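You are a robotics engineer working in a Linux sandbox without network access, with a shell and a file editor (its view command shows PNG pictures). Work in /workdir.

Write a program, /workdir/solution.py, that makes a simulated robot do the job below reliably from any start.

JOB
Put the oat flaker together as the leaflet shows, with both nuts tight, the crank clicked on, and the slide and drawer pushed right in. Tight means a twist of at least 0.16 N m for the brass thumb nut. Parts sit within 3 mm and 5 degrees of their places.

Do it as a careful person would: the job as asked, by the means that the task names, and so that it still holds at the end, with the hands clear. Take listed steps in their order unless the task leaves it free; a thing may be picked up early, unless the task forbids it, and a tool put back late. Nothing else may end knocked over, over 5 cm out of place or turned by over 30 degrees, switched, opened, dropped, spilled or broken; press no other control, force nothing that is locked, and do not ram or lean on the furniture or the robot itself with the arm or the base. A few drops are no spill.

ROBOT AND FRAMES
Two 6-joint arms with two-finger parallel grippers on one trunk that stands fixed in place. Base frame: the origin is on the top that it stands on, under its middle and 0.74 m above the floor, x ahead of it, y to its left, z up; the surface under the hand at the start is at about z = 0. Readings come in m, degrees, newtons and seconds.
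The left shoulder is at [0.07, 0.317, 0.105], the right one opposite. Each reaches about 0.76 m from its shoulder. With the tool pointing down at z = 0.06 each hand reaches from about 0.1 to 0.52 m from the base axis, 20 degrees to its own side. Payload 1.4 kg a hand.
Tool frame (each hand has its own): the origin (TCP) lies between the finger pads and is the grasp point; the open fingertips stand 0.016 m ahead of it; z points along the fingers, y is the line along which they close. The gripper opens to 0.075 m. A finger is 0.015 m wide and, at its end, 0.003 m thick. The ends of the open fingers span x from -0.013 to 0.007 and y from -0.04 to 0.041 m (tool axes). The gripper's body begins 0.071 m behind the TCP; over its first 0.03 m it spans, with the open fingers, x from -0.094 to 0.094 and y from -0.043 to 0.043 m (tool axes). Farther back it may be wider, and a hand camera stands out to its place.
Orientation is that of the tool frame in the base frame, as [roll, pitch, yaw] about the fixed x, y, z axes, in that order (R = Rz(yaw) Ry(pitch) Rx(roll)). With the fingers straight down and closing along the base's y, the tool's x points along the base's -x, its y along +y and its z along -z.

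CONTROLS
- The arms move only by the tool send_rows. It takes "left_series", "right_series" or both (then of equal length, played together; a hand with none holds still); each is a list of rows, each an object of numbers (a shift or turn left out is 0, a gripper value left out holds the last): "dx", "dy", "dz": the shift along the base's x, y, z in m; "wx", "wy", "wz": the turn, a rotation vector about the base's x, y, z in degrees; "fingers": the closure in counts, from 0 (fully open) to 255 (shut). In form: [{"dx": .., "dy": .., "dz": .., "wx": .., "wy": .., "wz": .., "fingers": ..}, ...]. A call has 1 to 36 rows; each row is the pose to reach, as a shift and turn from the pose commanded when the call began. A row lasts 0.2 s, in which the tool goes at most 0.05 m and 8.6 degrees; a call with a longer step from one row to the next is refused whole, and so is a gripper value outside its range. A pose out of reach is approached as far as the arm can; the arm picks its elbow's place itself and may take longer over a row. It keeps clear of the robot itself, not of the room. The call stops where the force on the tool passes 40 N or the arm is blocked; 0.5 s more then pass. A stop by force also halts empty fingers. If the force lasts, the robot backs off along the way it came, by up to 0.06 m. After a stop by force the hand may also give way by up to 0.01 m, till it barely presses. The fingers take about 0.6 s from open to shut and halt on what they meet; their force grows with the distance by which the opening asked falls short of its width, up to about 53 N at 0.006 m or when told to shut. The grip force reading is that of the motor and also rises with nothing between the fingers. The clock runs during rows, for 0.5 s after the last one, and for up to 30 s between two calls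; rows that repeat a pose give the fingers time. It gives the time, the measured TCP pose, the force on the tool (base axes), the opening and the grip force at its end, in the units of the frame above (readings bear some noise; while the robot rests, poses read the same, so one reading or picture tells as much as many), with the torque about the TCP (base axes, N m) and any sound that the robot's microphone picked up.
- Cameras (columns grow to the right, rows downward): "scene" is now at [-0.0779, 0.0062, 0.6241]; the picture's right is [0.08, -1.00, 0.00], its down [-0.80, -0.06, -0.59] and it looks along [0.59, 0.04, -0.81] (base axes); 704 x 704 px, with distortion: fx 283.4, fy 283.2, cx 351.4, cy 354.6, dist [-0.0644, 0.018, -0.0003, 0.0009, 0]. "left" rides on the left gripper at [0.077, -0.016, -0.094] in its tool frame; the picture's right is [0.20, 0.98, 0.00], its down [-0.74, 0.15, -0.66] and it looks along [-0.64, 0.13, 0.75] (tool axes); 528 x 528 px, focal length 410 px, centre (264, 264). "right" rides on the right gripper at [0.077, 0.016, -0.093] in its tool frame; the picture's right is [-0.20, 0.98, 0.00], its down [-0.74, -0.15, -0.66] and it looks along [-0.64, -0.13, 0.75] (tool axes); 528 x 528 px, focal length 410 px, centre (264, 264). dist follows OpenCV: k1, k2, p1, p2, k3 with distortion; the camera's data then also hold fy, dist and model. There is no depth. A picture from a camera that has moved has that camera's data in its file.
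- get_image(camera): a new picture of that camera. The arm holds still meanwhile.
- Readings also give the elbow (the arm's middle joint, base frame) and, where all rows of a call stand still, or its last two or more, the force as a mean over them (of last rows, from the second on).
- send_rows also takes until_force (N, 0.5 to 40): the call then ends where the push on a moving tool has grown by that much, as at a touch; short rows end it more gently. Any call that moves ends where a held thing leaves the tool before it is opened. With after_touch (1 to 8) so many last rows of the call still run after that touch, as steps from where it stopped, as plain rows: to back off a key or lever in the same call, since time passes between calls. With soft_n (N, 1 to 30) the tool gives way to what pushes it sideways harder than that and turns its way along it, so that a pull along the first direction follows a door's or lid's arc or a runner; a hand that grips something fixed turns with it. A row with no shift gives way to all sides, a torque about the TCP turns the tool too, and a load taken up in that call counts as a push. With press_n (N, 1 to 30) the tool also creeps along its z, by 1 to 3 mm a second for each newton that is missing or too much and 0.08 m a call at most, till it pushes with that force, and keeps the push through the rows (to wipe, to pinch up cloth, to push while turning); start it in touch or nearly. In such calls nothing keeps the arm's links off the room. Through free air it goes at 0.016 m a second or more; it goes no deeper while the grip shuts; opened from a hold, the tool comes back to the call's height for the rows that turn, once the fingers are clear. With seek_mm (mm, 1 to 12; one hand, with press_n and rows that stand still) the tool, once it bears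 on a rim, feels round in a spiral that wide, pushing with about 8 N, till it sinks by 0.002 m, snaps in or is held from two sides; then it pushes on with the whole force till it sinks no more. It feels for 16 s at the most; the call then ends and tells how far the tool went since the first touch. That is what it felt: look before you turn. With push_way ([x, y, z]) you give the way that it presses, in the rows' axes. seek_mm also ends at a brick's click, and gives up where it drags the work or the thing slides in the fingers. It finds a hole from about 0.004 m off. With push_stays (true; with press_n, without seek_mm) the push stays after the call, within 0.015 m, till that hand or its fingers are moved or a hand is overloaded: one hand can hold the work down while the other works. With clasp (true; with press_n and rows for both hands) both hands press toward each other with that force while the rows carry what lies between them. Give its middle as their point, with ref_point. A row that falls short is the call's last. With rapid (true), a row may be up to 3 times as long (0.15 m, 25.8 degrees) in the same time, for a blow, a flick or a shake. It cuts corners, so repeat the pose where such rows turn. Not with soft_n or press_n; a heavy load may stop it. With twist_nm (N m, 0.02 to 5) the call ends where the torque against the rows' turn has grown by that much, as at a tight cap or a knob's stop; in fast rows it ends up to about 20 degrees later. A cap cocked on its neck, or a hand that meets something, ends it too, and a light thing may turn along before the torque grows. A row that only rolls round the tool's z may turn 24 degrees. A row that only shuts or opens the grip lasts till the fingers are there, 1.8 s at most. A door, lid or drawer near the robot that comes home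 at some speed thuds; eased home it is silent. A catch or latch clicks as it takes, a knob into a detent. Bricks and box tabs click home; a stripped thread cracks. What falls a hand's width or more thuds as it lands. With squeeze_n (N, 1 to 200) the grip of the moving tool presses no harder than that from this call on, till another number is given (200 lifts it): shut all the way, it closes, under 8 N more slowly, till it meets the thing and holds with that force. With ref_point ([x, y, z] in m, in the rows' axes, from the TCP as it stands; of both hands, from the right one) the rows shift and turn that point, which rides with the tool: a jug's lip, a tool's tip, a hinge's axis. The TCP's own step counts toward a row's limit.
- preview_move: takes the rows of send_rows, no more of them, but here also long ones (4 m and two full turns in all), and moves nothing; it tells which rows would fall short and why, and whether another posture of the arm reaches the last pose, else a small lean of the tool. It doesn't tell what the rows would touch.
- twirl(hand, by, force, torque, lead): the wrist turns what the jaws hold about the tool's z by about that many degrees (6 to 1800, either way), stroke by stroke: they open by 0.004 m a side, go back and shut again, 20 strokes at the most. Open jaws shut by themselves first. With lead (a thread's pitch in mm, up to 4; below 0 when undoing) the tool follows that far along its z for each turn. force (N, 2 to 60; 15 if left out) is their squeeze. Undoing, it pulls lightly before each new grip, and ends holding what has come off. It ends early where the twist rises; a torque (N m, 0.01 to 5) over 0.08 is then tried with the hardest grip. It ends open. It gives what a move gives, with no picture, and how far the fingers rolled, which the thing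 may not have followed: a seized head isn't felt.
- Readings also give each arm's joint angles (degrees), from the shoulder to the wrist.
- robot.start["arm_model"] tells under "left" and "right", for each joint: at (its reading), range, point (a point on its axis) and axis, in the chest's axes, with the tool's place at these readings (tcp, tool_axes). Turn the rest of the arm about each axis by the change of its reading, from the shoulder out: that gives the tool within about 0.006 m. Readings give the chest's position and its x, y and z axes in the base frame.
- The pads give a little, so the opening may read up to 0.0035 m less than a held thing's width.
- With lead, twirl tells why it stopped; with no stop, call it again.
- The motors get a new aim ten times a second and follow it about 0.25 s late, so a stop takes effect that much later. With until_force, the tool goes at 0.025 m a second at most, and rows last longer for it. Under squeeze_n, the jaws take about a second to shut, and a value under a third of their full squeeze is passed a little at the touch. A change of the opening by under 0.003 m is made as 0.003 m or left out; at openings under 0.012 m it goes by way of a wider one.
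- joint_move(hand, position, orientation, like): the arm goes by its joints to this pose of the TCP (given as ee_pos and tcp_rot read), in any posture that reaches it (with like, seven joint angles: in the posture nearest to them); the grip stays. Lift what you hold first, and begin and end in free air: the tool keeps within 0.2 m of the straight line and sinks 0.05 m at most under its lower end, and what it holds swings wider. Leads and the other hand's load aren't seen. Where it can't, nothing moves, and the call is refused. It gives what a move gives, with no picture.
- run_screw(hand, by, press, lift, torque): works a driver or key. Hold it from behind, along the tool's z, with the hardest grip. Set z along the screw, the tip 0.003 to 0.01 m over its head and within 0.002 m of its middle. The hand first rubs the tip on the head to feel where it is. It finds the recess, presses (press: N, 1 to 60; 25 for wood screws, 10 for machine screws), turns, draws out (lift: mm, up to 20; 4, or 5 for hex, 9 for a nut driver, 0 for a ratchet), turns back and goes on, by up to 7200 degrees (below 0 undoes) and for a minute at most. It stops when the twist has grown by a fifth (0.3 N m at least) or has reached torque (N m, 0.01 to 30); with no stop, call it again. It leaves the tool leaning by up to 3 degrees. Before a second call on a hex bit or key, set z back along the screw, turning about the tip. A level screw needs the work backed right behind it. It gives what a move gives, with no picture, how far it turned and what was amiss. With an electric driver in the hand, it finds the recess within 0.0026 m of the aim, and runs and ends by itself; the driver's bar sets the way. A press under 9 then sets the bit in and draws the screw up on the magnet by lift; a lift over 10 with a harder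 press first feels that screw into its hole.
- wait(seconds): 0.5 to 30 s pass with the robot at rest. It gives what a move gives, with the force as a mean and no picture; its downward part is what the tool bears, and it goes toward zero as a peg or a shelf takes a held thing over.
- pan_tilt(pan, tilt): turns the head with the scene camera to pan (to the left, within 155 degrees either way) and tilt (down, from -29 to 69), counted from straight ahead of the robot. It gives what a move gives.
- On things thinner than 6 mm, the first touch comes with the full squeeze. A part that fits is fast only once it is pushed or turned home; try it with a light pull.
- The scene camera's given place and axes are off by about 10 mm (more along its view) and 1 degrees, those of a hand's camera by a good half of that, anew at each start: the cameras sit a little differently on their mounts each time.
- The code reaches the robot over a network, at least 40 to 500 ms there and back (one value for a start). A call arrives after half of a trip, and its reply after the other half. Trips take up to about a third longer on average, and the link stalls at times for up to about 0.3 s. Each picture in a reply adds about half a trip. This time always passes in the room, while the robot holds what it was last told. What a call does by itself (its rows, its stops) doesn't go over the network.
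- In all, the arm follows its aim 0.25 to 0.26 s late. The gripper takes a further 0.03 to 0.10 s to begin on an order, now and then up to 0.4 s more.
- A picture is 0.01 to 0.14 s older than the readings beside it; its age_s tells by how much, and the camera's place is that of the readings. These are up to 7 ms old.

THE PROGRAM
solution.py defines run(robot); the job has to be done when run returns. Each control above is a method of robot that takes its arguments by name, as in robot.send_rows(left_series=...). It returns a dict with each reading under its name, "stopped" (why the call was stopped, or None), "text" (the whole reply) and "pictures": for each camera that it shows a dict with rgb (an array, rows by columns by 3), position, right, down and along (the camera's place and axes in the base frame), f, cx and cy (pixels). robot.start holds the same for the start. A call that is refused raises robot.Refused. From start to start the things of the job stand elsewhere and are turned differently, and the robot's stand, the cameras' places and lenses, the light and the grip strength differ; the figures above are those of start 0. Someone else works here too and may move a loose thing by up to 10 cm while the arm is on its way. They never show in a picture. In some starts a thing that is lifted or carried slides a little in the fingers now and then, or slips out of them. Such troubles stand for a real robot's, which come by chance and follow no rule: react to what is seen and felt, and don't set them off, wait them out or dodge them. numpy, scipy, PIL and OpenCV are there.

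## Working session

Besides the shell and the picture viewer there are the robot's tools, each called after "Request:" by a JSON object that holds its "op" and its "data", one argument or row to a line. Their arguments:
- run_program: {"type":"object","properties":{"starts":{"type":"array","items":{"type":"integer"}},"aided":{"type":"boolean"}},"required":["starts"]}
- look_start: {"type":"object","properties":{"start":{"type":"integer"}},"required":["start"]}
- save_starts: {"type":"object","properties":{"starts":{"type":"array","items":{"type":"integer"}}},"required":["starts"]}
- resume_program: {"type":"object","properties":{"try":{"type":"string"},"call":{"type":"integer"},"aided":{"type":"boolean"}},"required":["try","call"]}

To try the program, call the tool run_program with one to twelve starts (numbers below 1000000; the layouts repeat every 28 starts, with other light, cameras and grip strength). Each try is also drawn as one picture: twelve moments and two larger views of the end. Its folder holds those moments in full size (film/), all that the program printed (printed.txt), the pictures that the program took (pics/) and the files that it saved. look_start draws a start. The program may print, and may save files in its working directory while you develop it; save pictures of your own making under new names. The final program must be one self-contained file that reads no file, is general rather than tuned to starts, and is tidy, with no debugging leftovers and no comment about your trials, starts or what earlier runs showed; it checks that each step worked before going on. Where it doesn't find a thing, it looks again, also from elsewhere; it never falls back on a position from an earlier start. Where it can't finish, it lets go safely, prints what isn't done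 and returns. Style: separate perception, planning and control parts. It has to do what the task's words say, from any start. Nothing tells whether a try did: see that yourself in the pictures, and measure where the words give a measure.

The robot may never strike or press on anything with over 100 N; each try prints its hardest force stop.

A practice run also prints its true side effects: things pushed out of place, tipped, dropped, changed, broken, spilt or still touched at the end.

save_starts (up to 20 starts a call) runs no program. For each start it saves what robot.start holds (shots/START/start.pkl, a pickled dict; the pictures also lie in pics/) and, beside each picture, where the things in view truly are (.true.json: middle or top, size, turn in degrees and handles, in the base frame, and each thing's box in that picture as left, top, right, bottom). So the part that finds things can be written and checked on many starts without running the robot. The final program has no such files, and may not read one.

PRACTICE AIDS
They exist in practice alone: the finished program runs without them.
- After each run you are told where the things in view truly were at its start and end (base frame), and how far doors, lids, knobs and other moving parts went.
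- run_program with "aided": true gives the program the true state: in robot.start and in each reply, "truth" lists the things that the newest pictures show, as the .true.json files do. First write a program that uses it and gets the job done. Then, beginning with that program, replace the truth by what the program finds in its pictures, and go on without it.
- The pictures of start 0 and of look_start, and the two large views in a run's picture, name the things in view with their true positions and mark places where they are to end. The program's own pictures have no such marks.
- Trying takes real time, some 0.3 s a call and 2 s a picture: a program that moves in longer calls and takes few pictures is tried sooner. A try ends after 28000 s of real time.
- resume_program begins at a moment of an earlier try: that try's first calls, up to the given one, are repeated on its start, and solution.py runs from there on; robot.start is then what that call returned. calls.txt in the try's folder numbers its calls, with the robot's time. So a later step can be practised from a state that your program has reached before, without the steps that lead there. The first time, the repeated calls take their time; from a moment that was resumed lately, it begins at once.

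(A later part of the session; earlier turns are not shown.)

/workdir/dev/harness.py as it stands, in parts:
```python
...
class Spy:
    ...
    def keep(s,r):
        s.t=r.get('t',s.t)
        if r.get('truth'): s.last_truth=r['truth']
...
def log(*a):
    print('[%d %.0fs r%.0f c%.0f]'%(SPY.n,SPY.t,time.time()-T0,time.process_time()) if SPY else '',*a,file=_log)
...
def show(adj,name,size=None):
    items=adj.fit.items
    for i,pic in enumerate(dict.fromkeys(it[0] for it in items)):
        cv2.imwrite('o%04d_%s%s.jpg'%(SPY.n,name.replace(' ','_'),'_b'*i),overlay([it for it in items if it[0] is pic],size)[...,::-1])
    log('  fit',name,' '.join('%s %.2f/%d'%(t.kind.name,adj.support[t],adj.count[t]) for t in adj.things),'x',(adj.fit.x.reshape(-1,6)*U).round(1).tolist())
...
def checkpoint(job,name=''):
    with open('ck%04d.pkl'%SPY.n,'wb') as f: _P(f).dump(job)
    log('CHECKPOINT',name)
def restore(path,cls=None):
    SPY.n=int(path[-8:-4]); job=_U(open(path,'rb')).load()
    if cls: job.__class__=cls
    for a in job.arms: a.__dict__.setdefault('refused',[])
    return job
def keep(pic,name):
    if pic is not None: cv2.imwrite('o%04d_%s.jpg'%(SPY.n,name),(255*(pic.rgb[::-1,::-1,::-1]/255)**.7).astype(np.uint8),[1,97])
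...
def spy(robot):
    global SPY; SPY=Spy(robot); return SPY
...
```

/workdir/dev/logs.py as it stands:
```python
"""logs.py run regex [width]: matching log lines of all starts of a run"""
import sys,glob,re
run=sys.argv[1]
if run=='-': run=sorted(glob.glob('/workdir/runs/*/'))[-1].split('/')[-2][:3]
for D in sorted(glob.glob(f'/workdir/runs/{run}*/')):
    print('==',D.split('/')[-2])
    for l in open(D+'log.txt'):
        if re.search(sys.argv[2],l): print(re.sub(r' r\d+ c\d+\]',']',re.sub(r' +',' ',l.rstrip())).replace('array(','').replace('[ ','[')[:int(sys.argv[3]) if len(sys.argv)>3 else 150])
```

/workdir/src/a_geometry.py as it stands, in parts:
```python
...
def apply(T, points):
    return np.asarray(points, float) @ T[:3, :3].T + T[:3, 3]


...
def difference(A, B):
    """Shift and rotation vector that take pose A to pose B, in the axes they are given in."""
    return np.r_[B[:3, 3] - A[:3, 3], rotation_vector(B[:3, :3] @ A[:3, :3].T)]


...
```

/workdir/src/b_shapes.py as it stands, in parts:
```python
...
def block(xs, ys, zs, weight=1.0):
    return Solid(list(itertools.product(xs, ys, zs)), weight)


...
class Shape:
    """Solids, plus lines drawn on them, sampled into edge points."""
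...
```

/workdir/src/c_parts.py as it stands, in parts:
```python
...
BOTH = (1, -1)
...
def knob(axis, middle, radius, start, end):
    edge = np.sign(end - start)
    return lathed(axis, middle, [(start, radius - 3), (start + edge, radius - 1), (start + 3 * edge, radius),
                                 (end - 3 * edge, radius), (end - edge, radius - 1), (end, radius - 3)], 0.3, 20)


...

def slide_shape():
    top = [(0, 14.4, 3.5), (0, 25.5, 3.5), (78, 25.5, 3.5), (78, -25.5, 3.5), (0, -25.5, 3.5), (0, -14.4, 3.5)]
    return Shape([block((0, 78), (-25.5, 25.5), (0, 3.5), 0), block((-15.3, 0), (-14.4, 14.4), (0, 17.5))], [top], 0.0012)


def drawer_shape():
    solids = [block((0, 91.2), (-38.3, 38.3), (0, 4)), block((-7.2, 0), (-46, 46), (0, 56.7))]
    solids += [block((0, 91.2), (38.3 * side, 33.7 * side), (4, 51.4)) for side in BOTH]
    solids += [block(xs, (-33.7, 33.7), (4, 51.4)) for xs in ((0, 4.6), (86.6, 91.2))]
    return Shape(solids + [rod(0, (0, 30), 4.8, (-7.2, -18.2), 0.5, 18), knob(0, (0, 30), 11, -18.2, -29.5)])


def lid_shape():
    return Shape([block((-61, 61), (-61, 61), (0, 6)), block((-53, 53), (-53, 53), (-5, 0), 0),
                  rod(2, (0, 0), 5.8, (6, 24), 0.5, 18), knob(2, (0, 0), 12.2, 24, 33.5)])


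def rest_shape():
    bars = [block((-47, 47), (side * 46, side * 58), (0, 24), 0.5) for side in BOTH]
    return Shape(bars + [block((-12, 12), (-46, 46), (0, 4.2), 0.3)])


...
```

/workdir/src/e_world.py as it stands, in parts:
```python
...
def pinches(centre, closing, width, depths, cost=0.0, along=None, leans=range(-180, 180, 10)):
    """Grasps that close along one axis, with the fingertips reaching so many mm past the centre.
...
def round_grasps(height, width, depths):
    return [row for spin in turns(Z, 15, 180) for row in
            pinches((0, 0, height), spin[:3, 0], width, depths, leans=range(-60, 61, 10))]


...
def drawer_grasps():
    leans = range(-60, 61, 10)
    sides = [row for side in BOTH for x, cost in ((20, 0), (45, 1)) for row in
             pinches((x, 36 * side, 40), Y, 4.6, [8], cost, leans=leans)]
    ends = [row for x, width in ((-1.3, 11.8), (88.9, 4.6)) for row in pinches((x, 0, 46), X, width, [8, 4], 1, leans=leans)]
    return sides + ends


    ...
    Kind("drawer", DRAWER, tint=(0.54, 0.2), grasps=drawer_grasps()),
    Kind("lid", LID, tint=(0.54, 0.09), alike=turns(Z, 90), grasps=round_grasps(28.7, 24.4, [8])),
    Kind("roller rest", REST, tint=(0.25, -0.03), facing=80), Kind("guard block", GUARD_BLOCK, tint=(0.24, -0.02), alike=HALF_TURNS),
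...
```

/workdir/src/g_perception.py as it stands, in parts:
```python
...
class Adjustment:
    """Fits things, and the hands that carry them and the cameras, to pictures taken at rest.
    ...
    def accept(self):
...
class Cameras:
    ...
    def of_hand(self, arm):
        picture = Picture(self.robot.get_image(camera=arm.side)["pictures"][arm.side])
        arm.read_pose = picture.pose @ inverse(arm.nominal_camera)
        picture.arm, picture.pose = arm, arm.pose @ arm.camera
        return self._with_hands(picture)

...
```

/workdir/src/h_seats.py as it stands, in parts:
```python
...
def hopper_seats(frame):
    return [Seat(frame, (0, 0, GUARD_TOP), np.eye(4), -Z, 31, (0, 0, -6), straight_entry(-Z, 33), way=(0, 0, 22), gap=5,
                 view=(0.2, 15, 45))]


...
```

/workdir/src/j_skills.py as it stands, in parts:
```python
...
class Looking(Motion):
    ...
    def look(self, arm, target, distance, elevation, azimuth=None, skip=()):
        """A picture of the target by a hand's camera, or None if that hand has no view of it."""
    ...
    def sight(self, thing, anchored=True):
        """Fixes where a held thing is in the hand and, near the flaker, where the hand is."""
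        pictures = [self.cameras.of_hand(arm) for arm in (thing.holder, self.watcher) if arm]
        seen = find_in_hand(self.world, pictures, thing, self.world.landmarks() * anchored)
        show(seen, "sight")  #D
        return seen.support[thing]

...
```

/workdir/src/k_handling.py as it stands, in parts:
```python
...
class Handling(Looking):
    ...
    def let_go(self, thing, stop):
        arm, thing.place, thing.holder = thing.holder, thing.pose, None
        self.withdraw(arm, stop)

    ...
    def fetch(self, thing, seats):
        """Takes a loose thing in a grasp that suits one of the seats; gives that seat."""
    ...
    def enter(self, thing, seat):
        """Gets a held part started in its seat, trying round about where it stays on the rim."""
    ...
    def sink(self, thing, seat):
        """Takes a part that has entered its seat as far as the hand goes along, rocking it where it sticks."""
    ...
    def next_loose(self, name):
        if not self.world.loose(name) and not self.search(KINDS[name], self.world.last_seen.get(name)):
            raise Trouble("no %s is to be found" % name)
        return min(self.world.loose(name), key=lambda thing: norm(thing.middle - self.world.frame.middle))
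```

View /workdir/view/a.png

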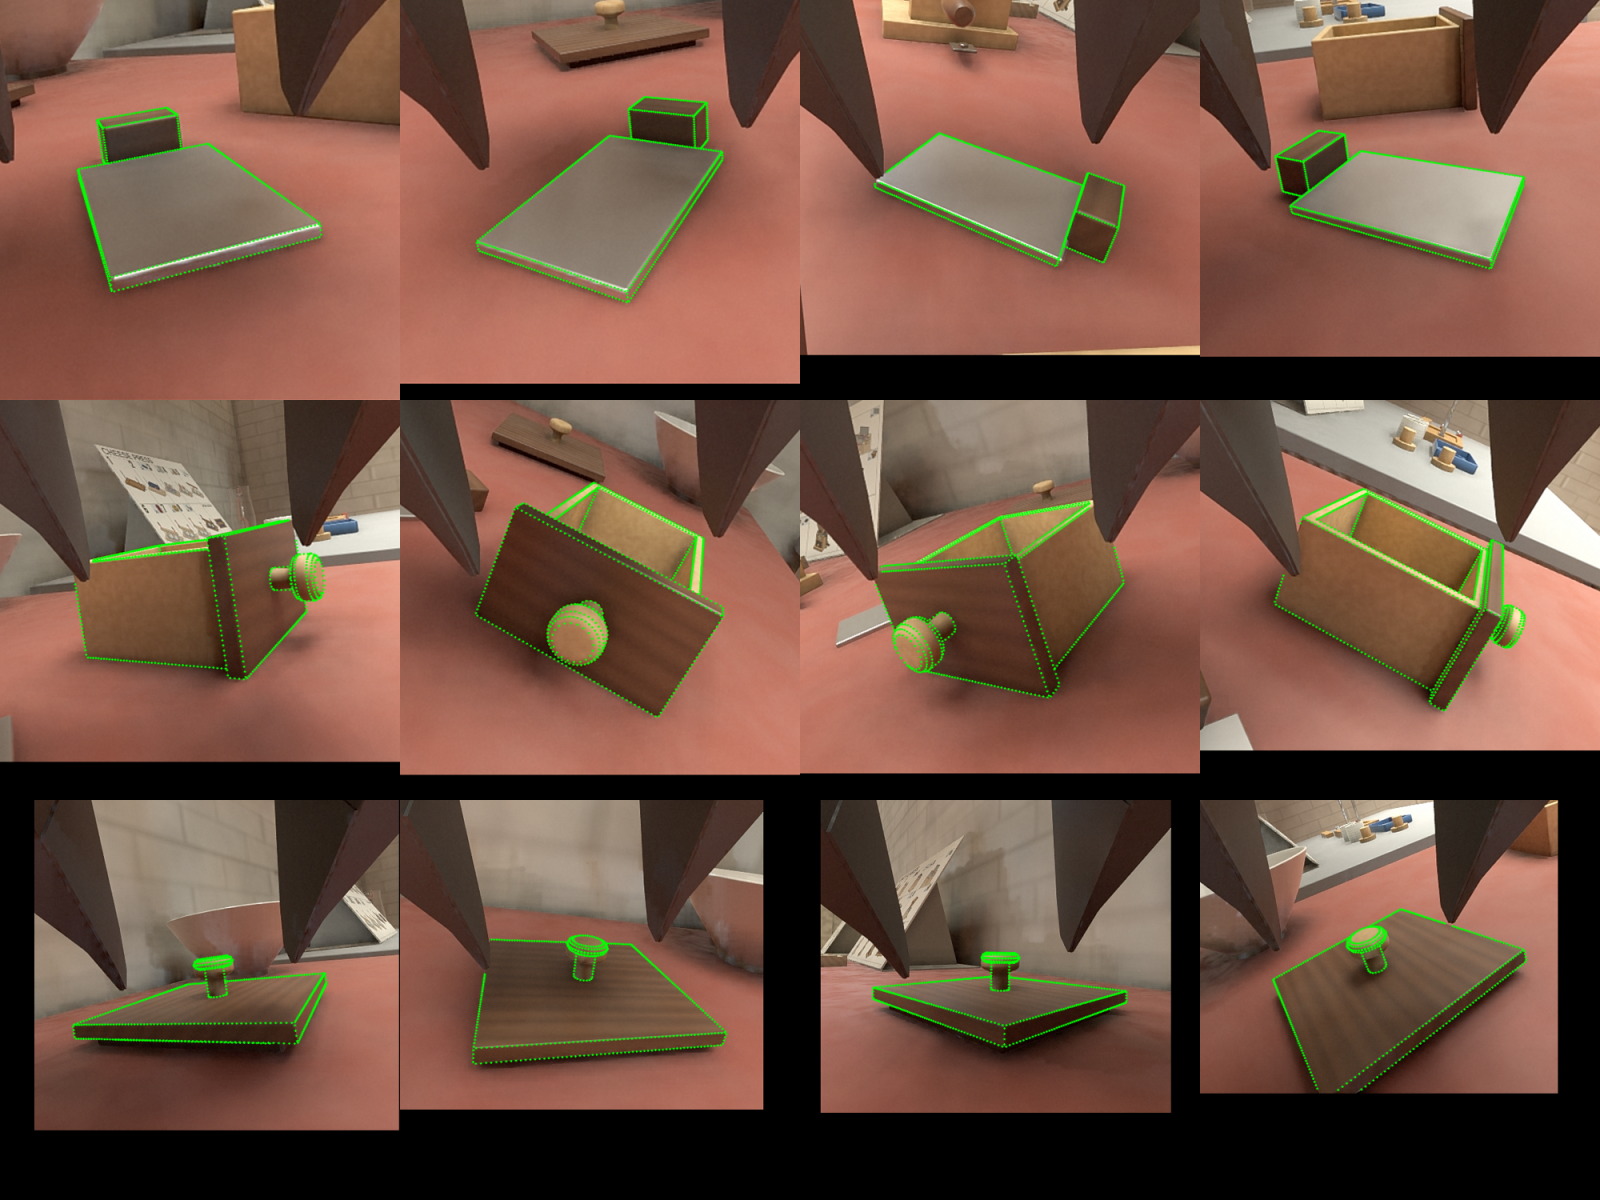

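```bash
cd /workdir; python - <<'E'
p='src/c_parts.py'; s=open(p).read()
a=s.index('def slide_shape'); b=s.index('def rest_shape')
s=s[:a]+'''def slide_shape():
    return Shape([block((0, 78.2), (-25.5, 25.5), (0, 3.4)), block((-15.5, 0), (-14.45, 14.45), (0, 17.2))], spacing=0.0012)


def drawer_shape():
    solids = [block((0, 90.2), (-38.2, 38.2), (0, 3.5)), block((-7.85, 0), (-45.9, 45.9), (0, 56.5))]
    solids += [block((0, 90.2), (38.2 * side, 33.5 * side), (3.5, 51.2)) for side in BOTH]
    solids += [block(xs, (-33.5, 33.5), (3.5, 51.2)) for xs in ((0, 3.7), (85.5, 90.2))]
    return Shape(solids + [rod(0, (0, 29.8), 5.5, (-7.85, -18.7), 0.5, 18), knob(0, (0, 29.8), 11, -18.7, -30.1)])


def lid_shape():
    return Shape([block((-61.2, 61.2), (-61.2, 61.2), (0, 7.8)), block((-53.2, 53.2), (-53.2, 53.2), (-6, 0), 0.3),
                  rod(2, (0, 0), 6.1, (7.8, 25.5), 0.5, 18), knob(2, (0, 0), 12.9, 25.5, 32.7)])


'''+s[b:]
open(p,'w').write(s)
p='src/e_world.py'; s=open(p).read()
s=s.replace("round_grasps(28.7, 24.4, [8])","round_grasps(29, 25.8, [8])").replace("pinches((x, 36 * side, 40), Y, 4.6,","pinches((x, 35.85 * side, 40), Y, 4.7,").replace("((-1.3, 11.8), (88.9, 4.6))","((-2.1, 11.5), (87.85, 4.7))")
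open(p,'w').write(s)
E
cat > dev/exp1.py <<'E'
exec(open('/workdir/dev/harness.py').read())
def run(robot):
    robot=spy(robot); s=restore('/workdir/runs/031_start16/ck0525.pkl',Fastening); w=s.world; F=w.frame.place; s.watcher=None
    try:
        th=s.next_loose('hopper'); seat=s.fetch(th,hopper_seats(F)); a=th.holder; checkpoint(s,'held')
        s.enter(th,seat); s.sink(th,seat); s.sight(th); log('seated',difference(seat.home,th.pose)*U); s.let_go(th,seat)
        found=Adjustment(w,[s.cameras.of_hand(x) for x in s.arms],{th:ANYHOW},[w.frame]); show(found,'inspect'); found.accept(); log('error',difference(seat.home,th.place)*U)
        th.fitted=True; s.watcher=None; checkpoint(s,'hopper')
        for arm,az,el in ((s.left,-40,10),(s.left,-10,25),(s.right,40,10),(s.right,10,0)): keep(s.look(arm,apply(th.place,[-.042,0,.022]),0.16,el,az,w.things),'slot')
    except Exception: log(traceback.format_exc())
E
```

```text
(no output)
```

Request:
{"op": "resume_program", "data": {
  "try": "031_start16",
  "call": 525
}}

```text
start 16: the program ran to its end; ended at 1211 s after 41 calls; force stops 0; side effects: none; picture: runs/032_start16/film.png
truly, at the start (base frame, m): bronze bush middle [0.162, 0.149, 0.011], turned 32.0 degrees; bronze bush middle [0.254, 0.206, 0.011], turned -108.0 degrees; bronze bush middle [0.468, 0.038, 0.011], turned 79.0 degrees; bronze bush middle [0.457, 0.405, 0.011], turned -159.0 degrees; long roller middle [0.434, 0.17, 0.024], turned -169.0 degrees; short roller middle [0.494, 0.188, 0.024], turned 11.0 degrees; clear guard middle [0.354, 0.324, 0.035], turned -90.0 degrees; bearing clamp middle [0.259, 0.35, 0.012], turned 135.0 degrees; clear guard middle [0.402, 0.324, 0.035], turned -90.0 degrees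; oat hopper middle [0.461, -0.175, 0.056], turned -173.0 degrees; feed slide middle [0.321, -0.31, 0.009], turned 51.0 degrees; hopper lid middle [0.563, -0.343, 0.02], turned -79.0 degrees; flake drawer middle [0.283, -0.439, 0.029], turned -98.0 degrees; brass thumb nut middle [0.191, -0.179, 0.008], turned 128.0 degrees; brass thumb nut middle [0.164, -0.232, 0.008], turned -99.0 degrees; flaker crank middle [0.307, -0.202, 0.01], turned 3.0 degrees
truly, at the end (base frame, m): bronze bush middle [0.334, -0.051, 0.119], turned -90.0 degrees; bronze bush middle [0.335, 0.051, 0.119], turned 90.0 degrees; long roller middle [0.335, -0.005, 0.118], turned 180.0 degrees; clear guard middle [0.388, 0.0, 0.108], turned 90.0 degrees; bearing clamp middle [0.349, 0.051, 0.136], turned 90.0 degrees; clear guard middle [0.312, 0.0, 0.108], turned 90.0 degrees; bearing clamp middle [0.349, -0.051, 0.136], turned -91.0 degrees; oat hopper middle [0.349, 0.0, 0.188], turned -90.0 degrees; hopper lid middle [0.563, -0.343, 0.02], turned -79.0 degrees; flake drawer middle [0.283, -0.439, 0.029], turned -98.0 degrees; brass thumb nut middle [0.35, 0.051, 0.156], turned 149.0 degrees; brass thumb nut middle [0.35, -0.051, 0.156], turned 18.0 degrees; flaker crank middle [0.333, -0.115, 0.082], turned 180.0 degrees; roller rest middle [0.463, 0.182, 0.012], turned -79.0 degrees; slotted block middle [0.377, 0.324, 0.009], turned -90.0 degrees
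```

```bash
cd /workdir; python dev/logs.py - '.' 230; ls runs/032*/ | grep ^o | tr '\n' ' '
```

```text
== 032_start16
[528 1138s] fit locate hopper hopper 0.72/1226 x [[-0.0, -0.0, 0.0, -0.1, -0.1, -0.0], [0.2, 0.3, -0.0, 0.0, 0.0, -0.0]]
[528 1138s] slot 1 0.18282872
[528 1138s] slot -1 None
[530 1142s] slot 1 0.5811204
[530 1142s] moves hopper [236.74 202.25 56. ] [('right', 42, [-0.01, 0.64, -0.77]), [339.55, 4.12]))]
[533 1155s] fit before grasp hopper 0.79/509 x [[-0.0, 0.0, -1.5, -0.7, -0.0, 0.0], [0.4, -0.8, 0.0, 0.0, 0.0, 0.0]]
[535 1160s] closed 7.3 5.9 [-0.45 3.02 -1.16 -0.56 0.09 0.45] [0.2 2.3 2.3]
[537 1161s] fit sight hopper 0.31/487 x [[0.0, 0.0, 0.0, 0.0, -0.0, 0.0], [-1.4, 1.0, -2.6, -0.6, -1.6, 0.1]]
[537 1161s] CHECKPOINT held
[542 1169s] fit sight hopper 0.50/974 frame 0.59/312 x [[-1.4, 0.0, -0.1, 0.0, -0.4, -0.0], [-0.7, 1.0, -4.0, -2.3, 3.8, -0.3], [-0.6, -0.0, -1.6, -0.8, -0.5, 0.9]]
[545 1173s] fit sight hopper 0.49/957 frame 0.56/326 x [[-1.3, -0.1, 0.0, 0.1, -0.4, -0.0], [-0.7, 1.6, -3.7, -2.6, 3.5, -0.3], [-0.2, -0.0, 0.2, -0.1, 0.0, 0.1]]
[545 1173s] hover [-1.78 -2.75 -6.19 -1.2 0.59 -0.13]
[545 1173s] sag [0.03 0.08 0.89 0.11 0.18 0.08] [0. 0.29 0.27 0.87 0. 0.26]
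[546 1176s] entered 0 short 2.2 [0.19 1.19 2.22 0.33 -0.22 0.04] [1.6 0.2 1.5]
[547 1177s] sunk 1.5 short 0.2 [0.3 1.19 0.22 0.33 -0.22 0.04] [0.8 2. 1.2]
[550 1178s] fit sight hopper 0.50/1011 frame 0.55/304 x [[-1.6, -0.5, 0.1, 0.1, -0.4, -0.1], [0.3, 2.7, -3.8, -2.8, 3.5, -0.6], [-0.2, 0.1, -0.3, -0.3, 0.0, 0.2]]
[550 1178s] seated [-0.77 -0.43 0.93 -0.12 0.08 0. ]
[554 1182s] fit inspect hopper 0.54/1007 frame 0.58/283 x [[-1.0, -1.0, 1.0, 0.4, -0.0, 0.0], [2.5, 2.9, -7.8, -2.3, 1.7, -0.4], [0.6, -1.2, -0.8, 0.8, 0.0, 0.1]]
[554 1182s] error [-0.13 -0.85 0.13 0.7 0.09 0.07]
[554 1182s] CHECKPOINT hopper
o0528_locate_hopper.jpg o0533_before_grasp.jpg o0537_sight.jpg o0542_sight.jpg o0542_sight_b.jpg o0545_sight.jpg o0545_sight_b.jpg o0550_sight.jpg o0550_sight_b.jpg o0554_inspect.jpg o0554_inspect_b.jpg o0558_slot.jpg o0560_slot.jpg o0564_slot.jpg o0566_slot.jpg 
```

```bash
cd /workdir; wc -l src/*.py dev/*.py; ls runs | tail -5
```

```text
    90 src/a_geometry.py
   127 src/b_shapes.py
   143 src/c_parts.py
    81 src/d_kinematics.py
   172 src/e_world.py
   233 src/f_vision.py
   258 src/g_perception.py
   166 src/g_survey.py
   374 src/h_planning.py
   116 src/h_seats.py
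   136 src/i_control.py
   210 src/j_skills.py
   148 src/k_handling.py
    98 src/l_fastening.py
    31 dev/basic.py
    29 dev/calrun.py
    16 dev/crop.py
    10 dev/exp1.py
    40 dev/exp2.py
    10 dev/exp3.py
    39 dev/feas.py
    91 dev/fitlab.py
    70 dev/harness.py
    22 dev/inv.py
    42 dev/kin.py
    62 dev/lab.py
    10 dev/lag.py
     8 dev/logs.py
    16 dev/main1.py
    14 dev/ov.py
    45 dev/scale.py
    23 dev/scale2.py
    22 dev/seg.py
    23 dev/selfc.py
    70 dev/shapefit.py
    14 dev/sheet.py
    40 dev/survey.py
     9 dev/tri.py
    13 dev/weights.py
    25 dev/why.py
  3146 total
028_start16
029_start16
030_start16
031_start16
032_start16
```

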